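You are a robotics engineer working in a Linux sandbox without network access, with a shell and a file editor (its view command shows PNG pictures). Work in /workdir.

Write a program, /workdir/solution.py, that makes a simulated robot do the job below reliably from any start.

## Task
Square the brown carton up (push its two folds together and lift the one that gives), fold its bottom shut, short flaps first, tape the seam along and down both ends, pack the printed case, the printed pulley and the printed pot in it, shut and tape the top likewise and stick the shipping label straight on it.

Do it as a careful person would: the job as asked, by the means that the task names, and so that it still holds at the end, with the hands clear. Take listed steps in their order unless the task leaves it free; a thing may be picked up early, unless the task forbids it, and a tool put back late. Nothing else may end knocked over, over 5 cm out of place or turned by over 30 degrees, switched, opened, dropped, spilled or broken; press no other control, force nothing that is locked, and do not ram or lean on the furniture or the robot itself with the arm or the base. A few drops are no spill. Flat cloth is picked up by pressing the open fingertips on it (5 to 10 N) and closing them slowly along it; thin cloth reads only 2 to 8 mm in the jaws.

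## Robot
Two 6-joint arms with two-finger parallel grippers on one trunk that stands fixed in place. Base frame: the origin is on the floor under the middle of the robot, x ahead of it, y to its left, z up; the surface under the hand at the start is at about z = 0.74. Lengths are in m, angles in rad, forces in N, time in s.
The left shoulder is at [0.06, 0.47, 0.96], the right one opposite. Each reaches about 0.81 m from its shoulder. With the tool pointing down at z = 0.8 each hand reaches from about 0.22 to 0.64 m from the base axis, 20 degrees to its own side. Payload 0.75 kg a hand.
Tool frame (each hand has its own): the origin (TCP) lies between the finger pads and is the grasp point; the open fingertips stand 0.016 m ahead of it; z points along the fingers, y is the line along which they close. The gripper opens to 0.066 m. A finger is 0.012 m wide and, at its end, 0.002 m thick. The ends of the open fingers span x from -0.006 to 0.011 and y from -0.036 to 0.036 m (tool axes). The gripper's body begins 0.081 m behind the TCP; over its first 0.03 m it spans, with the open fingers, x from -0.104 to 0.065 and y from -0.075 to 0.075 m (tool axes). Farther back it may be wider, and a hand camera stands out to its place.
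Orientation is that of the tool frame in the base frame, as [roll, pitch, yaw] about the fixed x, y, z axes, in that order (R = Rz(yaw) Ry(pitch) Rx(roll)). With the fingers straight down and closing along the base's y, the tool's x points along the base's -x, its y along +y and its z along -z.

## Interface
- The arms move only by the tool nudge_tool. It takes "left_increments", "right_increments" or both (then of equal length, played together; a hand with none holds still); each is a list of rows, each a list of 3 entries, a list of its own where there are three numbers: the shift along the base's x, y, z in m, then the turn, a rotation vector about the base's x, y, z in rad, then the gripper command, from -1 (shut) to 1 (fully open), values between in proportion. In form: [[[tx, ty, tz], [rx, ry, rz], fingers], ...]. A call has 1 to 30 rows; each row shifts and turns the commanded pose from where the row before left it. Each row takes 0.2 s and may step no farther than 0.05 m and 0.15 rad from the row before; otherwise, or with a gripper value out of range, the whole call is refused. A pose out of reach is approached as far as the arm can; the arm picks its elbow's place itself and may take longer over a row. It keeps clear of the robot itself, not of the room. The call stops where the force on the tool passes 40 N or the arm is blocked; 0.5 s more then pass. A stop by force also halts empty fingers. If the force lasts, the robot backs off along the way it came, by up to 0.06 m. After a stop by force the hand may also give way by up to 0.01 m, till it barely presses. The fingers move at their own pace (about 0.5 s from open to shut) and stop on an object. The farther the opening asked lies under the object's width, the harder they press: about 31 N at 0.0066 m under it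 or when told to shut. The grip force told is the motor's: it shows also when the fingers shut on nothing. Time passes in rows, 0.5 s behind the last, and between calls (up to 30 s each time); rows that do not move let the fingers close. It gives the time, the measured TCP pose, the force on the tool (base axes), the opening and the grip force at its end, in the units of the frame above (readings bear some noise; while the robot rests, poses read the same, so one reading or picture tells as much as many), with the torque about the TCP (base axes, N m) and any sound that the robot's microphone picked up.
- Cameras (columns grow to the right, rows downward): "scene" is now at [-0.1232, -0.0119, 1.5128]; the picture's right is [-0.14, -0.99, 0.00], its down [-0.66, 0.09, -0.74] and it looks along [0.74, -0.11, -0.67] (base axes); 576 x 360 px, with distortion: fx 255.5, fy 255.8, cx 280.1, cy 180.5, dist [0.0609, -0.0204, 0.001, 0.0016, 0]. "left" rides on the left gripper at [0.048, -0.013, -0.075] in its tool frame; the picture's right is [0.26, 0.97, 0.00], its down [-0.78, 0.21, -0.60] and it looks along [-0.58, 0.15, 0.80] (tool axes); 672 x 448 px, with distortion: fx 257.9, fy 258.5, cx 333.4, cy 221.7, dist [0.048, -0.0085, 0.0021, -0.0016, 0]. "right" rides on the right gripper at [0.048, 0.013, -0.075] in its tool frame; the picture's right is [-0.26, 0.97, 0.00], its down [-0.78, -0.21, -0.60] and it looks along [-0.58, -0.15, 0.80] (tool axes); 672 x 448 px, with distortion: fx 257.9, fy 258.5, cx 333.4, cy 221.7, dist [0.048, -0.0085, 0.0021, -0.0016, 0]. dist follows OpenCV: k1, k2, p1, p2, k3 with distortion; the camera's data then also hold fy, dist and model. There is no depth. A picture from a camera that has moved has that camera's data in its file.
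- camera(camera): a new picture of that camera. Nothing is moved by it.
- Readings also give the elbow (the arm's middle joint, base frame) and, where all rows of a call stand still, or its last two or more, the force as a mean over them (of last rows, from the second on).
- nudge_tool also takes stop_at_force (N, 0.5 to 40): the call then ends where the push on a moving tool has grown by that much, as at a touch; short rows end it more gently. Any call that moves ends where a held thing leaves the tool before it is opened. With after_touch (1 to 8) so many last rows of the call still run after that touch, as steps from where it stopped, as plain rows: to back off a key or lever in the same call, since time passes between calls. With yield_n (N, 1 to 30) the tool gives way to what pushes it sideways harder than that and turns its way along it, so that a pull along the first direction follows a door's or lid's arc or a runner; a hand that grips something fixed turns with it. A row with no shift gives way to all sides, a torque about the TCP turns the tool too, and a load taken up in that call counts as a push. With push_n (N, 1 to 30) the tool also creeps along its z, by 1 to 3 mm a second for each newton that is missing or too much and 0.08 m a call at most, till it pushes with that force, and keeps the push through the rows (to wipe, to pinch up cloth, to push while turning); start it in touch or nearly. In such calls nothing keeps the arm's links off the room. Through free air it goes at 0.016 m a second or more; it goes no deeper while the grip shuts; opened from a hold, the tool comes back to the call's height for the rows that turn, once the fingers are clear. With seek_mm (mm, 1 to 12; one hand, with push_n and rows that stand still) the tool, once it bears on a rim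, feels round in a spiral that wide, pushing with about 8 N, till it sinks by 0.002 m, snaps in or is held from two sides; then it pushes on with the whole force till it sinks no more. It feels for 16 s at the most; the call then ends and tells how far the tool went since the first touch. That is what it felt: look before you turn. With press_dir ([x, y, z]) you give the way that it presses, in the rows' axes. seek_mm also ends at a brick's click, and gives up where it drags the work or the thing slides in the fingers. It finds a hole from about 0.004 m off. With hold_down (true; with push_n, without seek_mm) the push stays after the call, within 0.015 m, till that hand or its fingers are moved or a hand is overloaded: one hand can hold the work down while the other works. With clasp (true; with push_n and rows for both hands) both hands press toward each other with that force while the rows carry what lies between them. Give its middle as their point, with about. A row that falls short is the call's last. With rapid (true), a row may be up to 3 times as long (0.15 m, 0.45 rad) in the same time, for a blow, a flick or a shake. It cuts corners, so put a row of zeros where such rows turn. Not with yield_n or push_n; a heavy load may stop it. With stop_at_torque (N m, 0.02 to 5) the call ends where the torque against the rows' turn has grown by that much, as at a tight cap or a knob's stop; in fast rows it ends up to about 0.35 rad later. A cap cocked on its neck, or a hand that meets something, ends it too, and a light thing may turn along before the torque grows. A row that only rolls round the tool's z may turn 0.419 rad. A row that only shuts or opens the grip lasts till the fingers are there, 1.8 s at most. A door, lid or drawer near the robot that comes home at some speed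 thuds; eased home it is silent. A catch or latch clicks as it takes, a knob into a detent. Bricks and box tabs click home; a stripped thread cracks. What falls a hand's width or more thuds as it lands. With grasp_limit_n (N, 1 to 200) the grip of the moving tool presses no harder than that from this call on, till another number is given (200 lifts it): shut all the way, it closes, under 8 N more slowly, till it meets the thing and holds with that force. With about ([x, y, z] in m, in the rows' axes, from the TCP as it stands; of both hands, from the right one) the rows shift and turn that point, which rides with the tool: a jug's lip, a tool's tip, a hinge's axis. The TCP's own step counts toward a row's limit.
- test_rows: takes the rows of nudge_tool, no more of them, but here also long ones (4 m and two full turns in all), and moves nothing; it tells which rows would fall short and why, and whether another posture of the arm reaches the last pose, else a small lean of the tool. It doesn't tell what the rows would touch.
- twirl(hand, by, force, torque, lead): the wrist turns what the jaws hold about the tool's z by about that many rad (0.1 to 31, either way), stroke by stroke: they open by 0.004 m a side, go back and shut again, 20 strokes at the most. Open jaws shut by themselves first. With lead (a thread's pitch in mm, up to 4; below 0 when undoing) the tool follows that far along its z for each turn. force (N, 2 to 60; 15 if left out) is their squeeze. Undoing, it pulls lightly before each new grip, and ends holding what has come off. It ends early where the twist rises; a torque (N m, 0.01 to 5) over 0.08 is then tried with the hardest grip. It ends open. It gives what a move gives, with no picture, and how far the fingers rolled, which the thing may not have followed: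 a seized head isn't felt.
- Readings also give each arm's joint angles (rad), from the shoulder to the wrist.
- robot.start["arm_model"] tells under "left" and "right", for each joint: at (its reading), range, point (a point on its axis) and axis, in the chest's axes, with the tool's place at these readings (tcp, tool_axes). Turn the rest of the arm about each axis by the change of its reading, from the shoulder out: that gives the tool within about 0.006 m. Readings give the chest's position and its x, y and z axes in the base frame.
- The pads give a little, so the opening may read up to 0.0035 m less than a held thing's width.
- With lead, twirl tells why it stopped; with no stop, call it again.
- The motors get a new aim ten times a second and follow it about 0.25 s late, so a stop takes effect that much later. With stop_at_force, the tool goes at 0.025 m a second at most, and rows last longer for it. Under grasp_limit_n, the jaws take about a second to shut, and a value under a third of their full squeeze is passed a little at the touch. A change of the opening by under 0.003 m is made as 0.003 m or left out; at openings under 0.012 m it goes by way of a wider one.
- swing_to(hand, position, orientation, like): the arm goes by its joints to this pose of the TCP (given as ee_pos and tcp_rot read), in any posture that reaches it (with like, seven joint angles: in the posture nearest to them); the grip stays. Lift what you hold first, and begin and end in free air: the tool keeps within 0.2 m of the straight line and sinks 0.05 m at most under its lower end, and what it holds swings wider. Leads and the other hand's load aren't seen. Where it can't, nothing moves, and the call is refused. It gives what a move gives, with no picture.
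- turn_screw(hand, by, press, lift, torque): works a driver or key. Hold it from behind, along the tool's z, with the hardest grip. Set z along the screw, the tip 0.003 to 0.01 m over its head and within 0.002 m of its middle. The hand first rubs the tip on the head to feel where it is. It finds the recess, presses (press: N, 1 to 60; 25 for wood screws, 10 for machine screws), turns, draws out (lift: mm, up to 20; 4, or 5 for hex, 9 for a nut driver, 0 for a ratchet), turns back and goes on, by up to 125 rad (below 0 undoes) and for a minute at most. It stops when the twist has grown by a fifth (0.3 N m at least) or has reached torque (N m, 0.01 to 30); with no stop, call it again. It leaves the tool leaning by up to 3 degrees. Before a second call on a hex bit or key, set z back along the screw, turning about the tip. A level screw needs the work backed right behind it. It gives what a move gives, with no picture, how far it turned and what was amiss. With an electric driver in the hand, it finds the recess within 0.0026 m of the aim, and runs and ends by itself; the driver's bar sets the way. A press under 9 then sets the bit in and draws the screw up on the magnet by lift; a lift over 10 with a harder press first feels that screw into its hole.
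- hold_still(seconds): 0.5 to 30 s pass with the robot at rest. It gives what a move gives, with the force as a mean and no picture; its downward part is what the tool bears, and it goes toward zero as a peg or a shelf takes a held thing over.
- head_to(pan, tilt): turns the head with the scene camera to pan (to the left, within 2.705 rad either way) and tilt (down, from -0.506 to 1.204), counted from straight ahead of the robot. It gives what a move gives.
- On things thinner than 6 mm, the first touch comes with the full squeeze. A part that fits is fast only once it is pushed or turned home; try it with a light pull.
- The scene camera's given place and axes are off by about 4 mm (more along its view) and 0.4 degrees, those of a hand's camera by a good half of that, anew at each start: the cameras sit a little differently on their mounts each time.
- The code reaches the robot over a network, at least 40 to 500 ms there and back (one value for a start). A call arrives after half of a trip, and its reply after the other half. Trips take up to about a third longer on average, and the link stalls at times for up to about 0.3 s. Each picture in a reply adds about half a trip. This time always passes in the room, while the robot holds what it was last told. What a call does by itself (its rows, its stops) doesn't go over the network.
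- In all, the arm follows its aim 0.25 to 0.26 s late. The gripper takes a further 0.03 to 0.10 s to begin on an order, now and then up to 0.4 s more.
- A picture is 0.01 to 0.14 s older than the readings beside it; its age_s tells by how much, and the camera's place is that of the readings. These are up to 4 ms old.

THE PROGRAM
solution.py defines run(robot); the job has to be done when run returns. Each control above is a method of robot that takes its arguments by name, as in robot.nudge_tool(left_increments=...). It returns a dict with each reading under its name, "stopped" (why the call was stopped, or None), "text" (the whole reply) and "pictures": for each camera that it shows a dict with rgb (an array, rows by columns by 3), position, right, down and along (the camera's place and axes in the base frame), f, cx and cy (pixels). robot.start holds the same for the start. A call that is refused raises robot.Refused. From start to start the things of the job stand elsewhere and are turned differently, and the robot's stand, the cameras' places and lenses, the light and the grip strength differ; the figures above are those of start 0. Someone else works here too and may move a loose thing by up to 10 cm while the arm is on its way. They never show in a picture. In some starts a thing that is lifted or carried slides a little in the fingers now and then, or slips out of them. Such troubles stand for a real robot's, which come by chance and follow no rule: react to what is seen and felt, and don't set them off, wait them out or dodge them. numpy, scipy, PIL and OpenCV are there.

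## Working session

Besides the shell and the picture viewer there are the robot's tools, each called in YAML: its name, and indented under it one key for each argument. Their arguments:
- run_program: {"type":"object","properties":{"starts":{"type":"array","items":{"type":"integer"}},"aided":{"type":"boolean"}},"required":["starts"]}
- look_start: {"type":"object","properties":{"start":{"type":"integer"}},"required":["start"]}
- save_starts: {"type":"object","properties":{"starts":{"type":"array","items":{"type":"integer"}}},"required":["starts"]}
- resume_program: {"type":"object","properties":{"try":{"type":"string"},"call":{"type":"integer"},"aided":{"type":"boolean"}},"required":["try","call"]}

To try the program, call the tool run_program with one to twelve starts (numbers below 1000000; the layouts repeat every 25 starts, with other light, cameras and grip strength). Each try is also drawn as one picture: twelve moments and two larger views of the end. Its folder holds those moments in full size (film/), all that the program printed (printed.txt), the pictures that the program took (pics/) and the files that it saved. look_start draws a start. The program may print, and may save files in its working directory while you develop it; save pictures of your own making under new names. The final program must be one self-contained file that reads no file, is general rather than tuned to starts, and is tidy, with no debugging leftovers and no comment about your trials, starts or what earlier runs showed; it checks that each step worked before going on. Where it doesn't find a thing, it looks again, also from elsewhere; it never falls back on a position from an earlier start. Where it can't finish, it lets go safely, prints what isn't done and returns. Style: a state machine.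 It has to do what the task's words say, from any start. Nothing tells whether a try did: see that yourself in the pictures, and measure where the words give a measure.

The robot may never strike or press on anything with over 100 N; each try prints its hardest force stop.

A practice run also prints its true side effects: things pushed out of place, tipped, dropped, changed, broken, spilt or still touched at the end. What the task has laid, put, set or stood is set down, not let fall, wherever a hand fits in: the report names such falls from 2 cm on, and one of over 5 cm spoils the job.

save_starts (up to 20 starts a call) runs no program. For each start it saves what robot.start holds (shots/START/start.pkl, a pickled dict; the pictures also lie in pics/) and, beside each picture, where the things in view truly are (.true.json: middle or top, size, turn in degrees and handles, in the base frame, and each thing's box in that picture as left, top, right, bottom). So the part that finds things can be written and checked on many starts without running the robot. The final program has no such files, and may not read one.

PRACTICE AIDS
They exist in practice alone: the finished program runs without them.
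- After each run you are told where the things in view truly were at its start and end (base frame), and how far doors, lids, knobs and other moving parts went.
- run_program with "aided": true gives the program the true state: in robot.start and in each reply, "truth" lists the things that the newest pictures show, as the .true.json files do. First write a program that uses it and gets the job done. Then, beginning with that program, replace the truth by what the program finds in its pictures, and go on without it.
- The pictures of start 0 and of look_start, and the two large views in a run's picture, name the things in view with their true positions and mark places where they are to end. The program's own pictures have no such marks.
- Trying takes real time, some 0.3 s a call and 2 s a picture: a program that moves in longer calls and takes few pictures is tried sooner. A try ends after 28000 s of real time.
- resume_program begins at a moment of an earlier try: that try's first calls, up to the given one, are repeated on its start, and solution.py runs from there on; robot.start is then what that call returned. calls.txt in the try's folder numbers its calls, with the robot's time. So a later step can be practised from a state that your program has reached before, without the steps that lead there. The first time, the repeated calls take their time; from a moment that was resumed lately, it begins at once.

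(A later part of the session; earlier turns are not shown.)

View /tmp/v1.png

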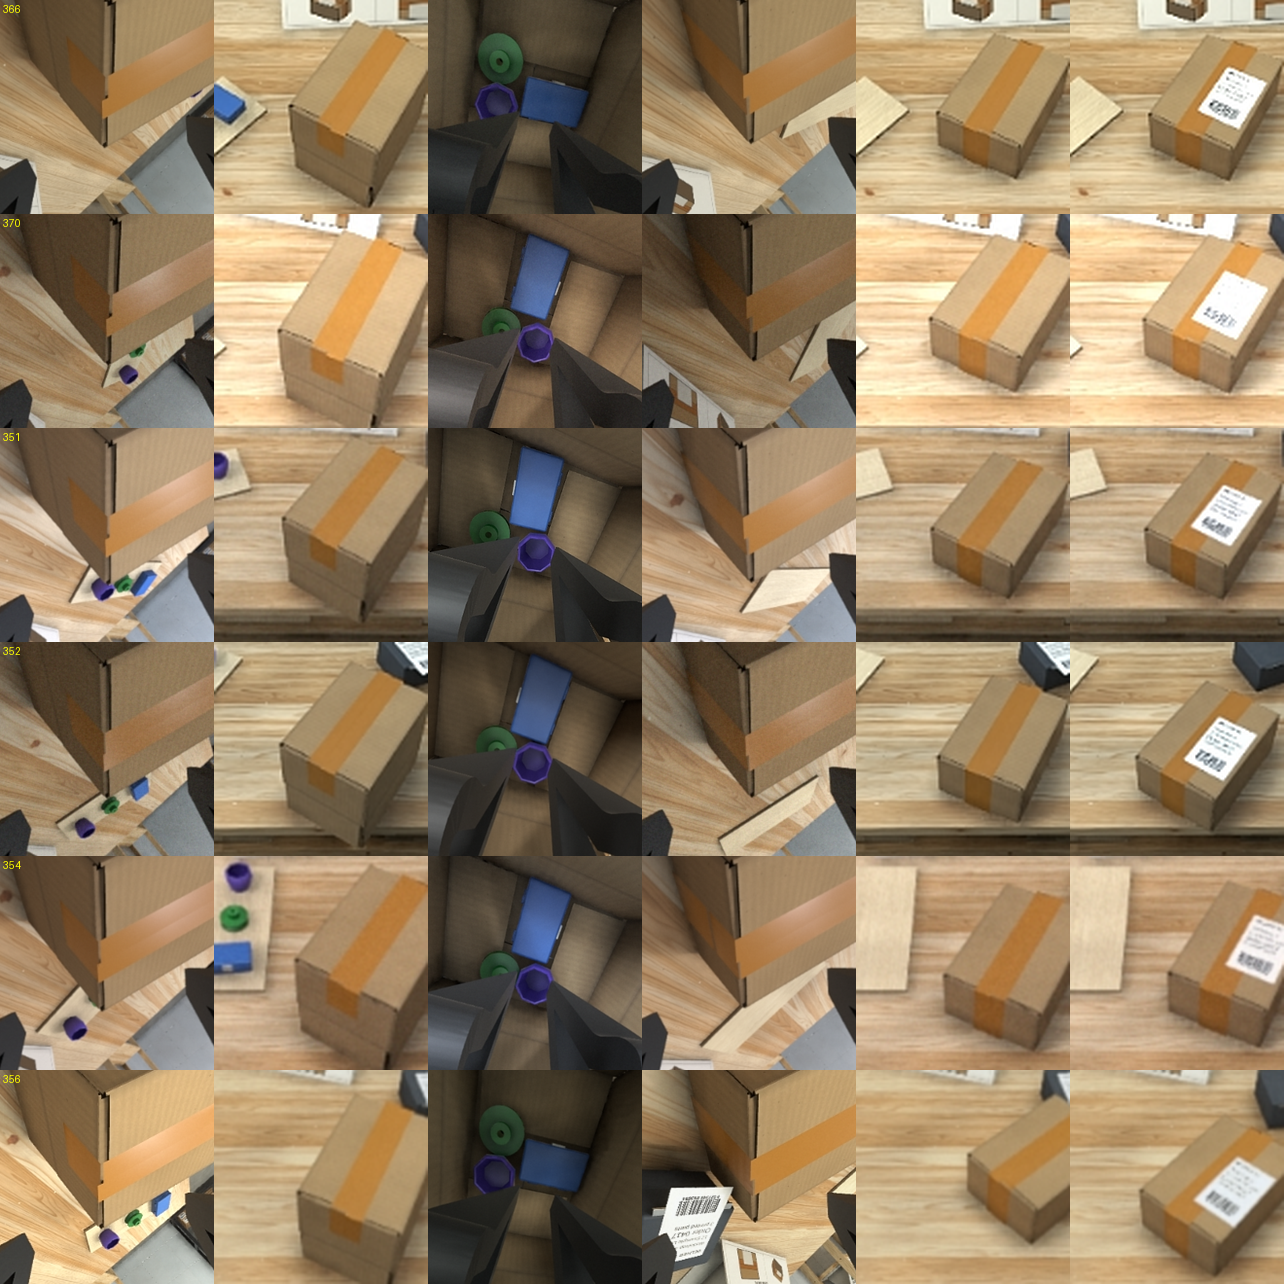

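View /tmp/v2.png

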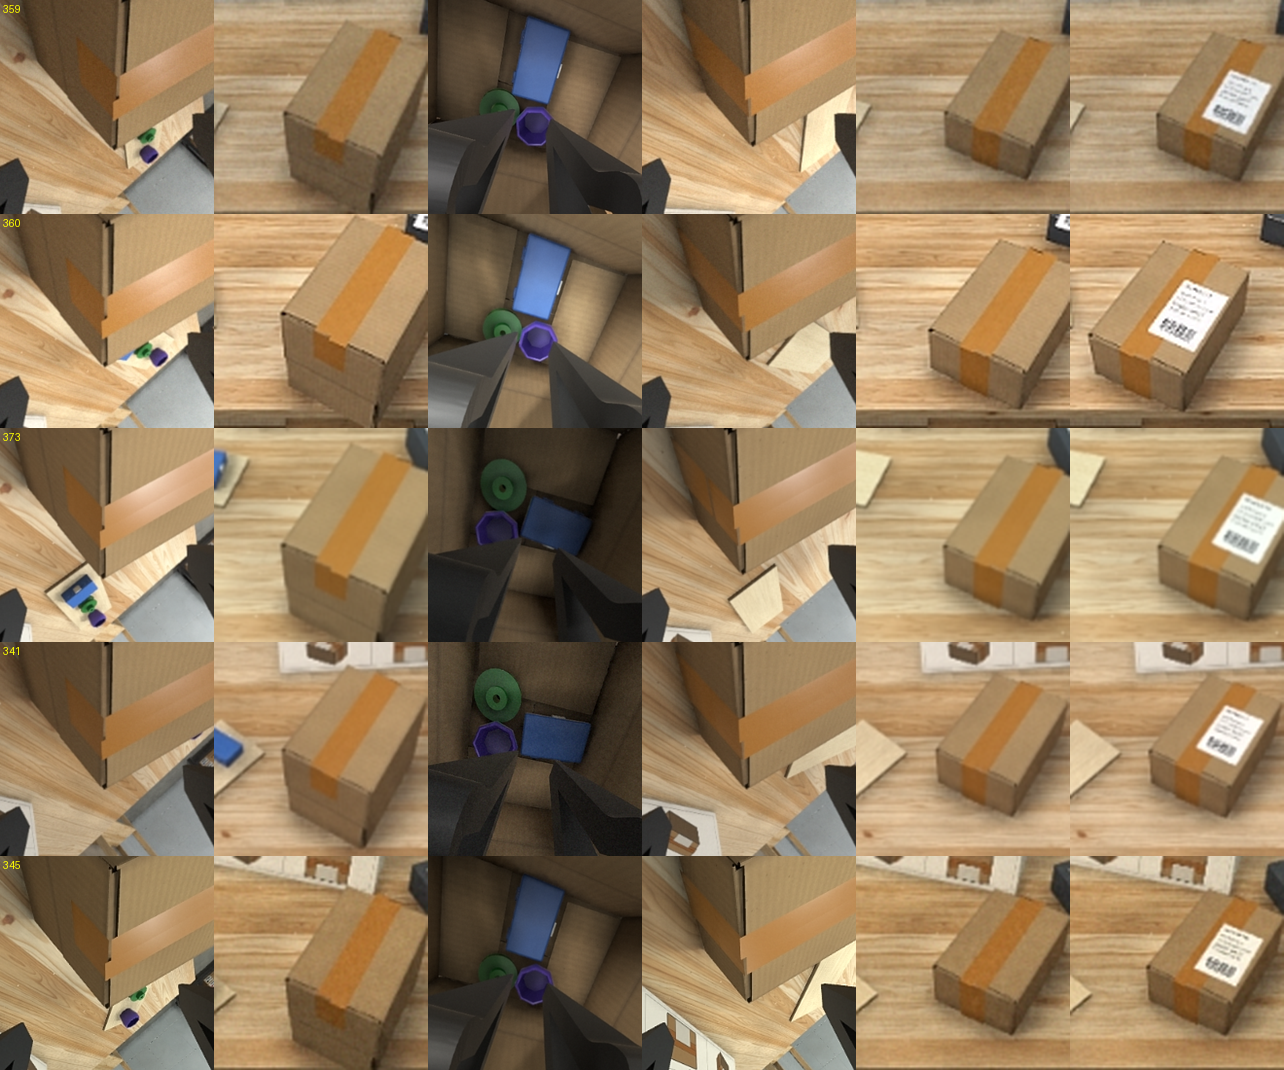

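View /workdir/runs/163_start356/film.png

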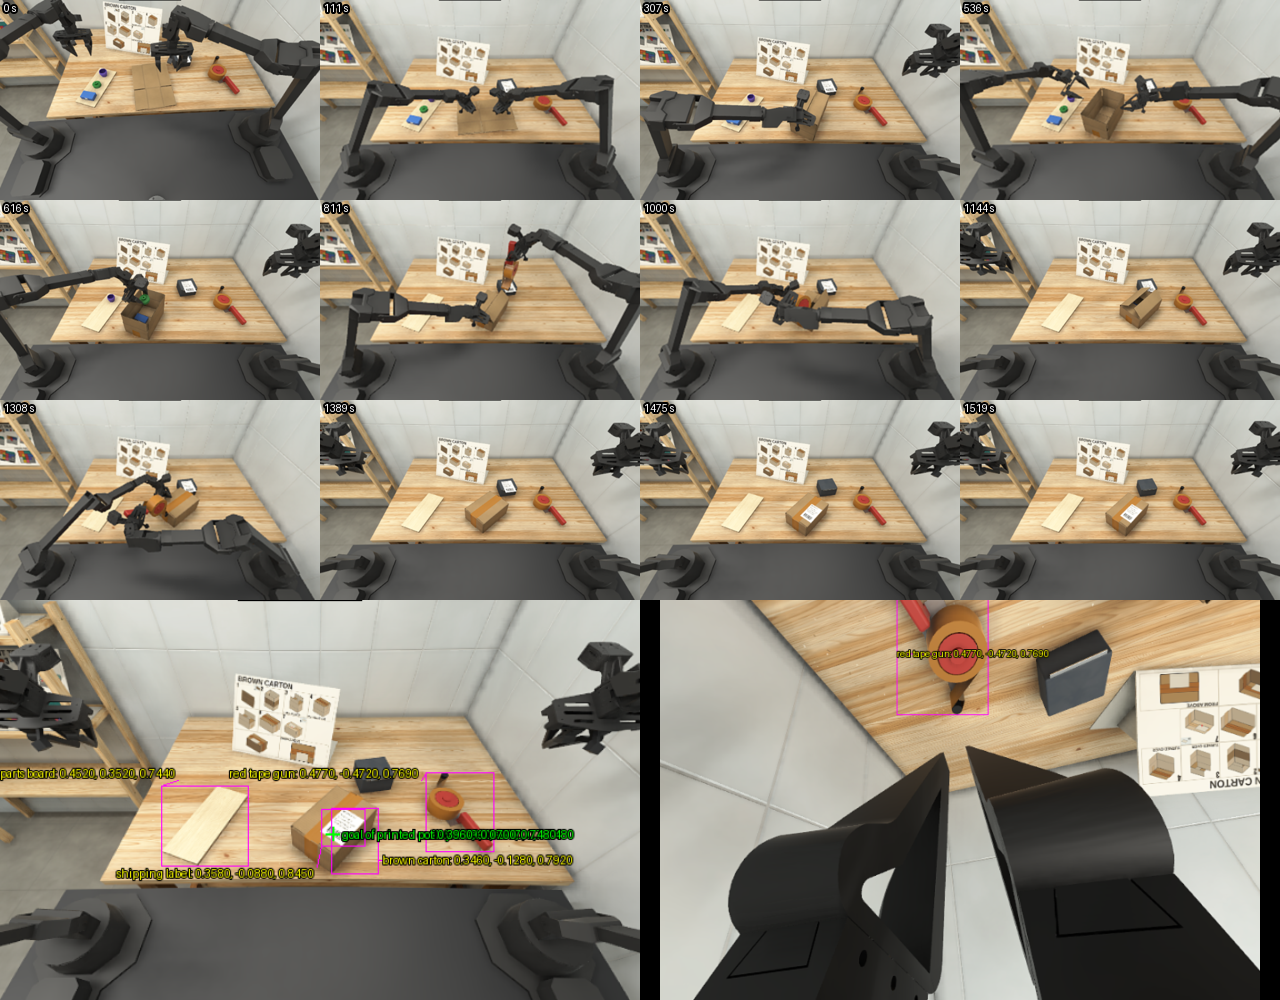

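View /workdir/runs/163_start357/film.png

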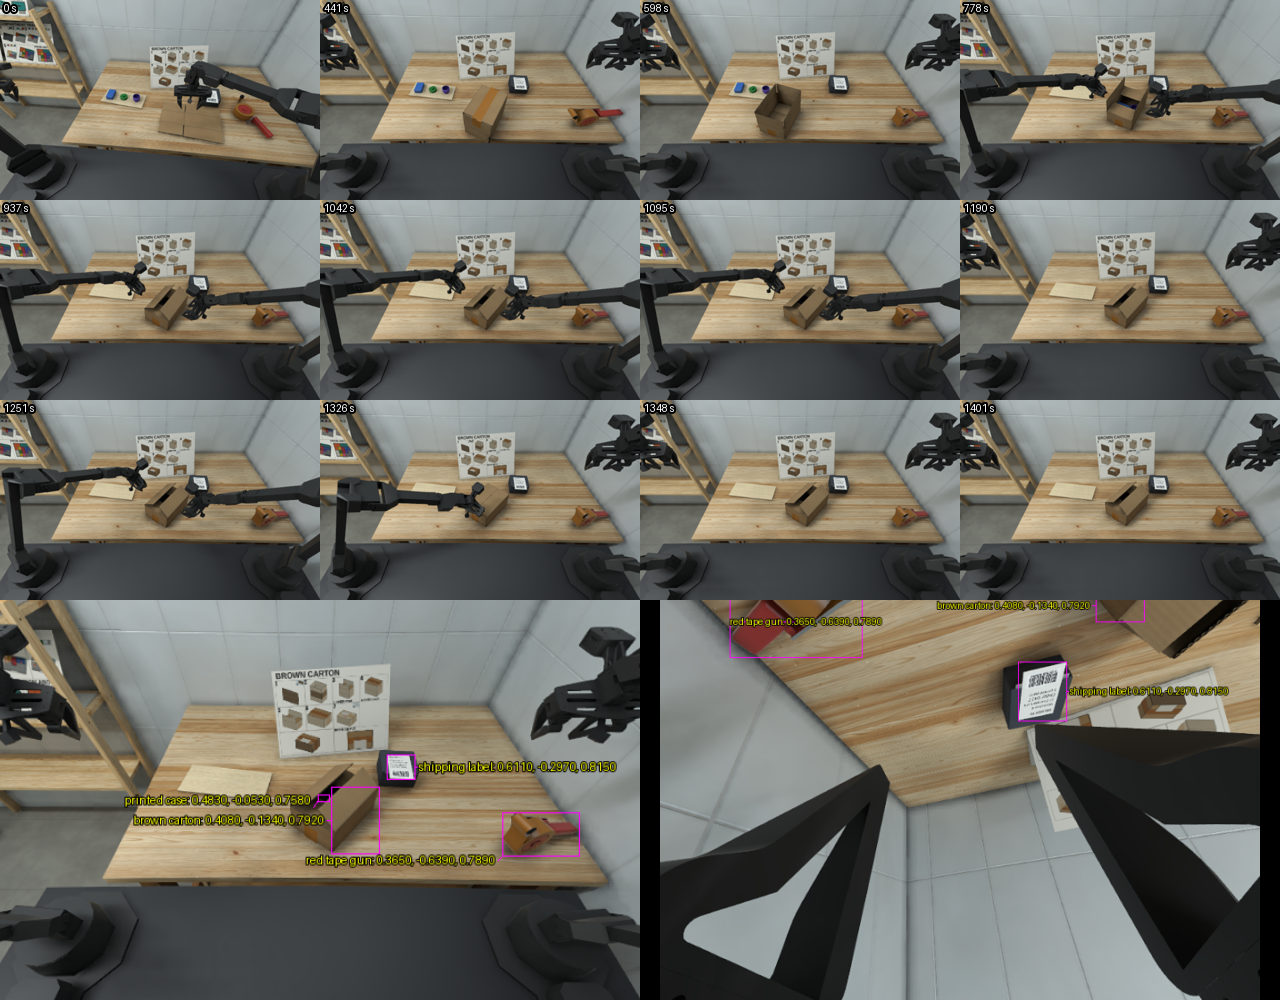

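```bash
cd /workdir; grep -nE "open\(|pickle|truth|\.note\(|gshow|start [0-9]|trial|imwrite|np\.load" solution.py; grep -n "^import\|^from" solution.py; wc -l solution.py
```

```text
1715:    def place_open(self):
2:import collections
3:import contextlib
4:import functools
5:import itertools
7:import cv2
8:import numpy as np
9:from scipy import ndimage, optimize
10:from scipy.spatial.transform import Rotation
2362 solution.py
```

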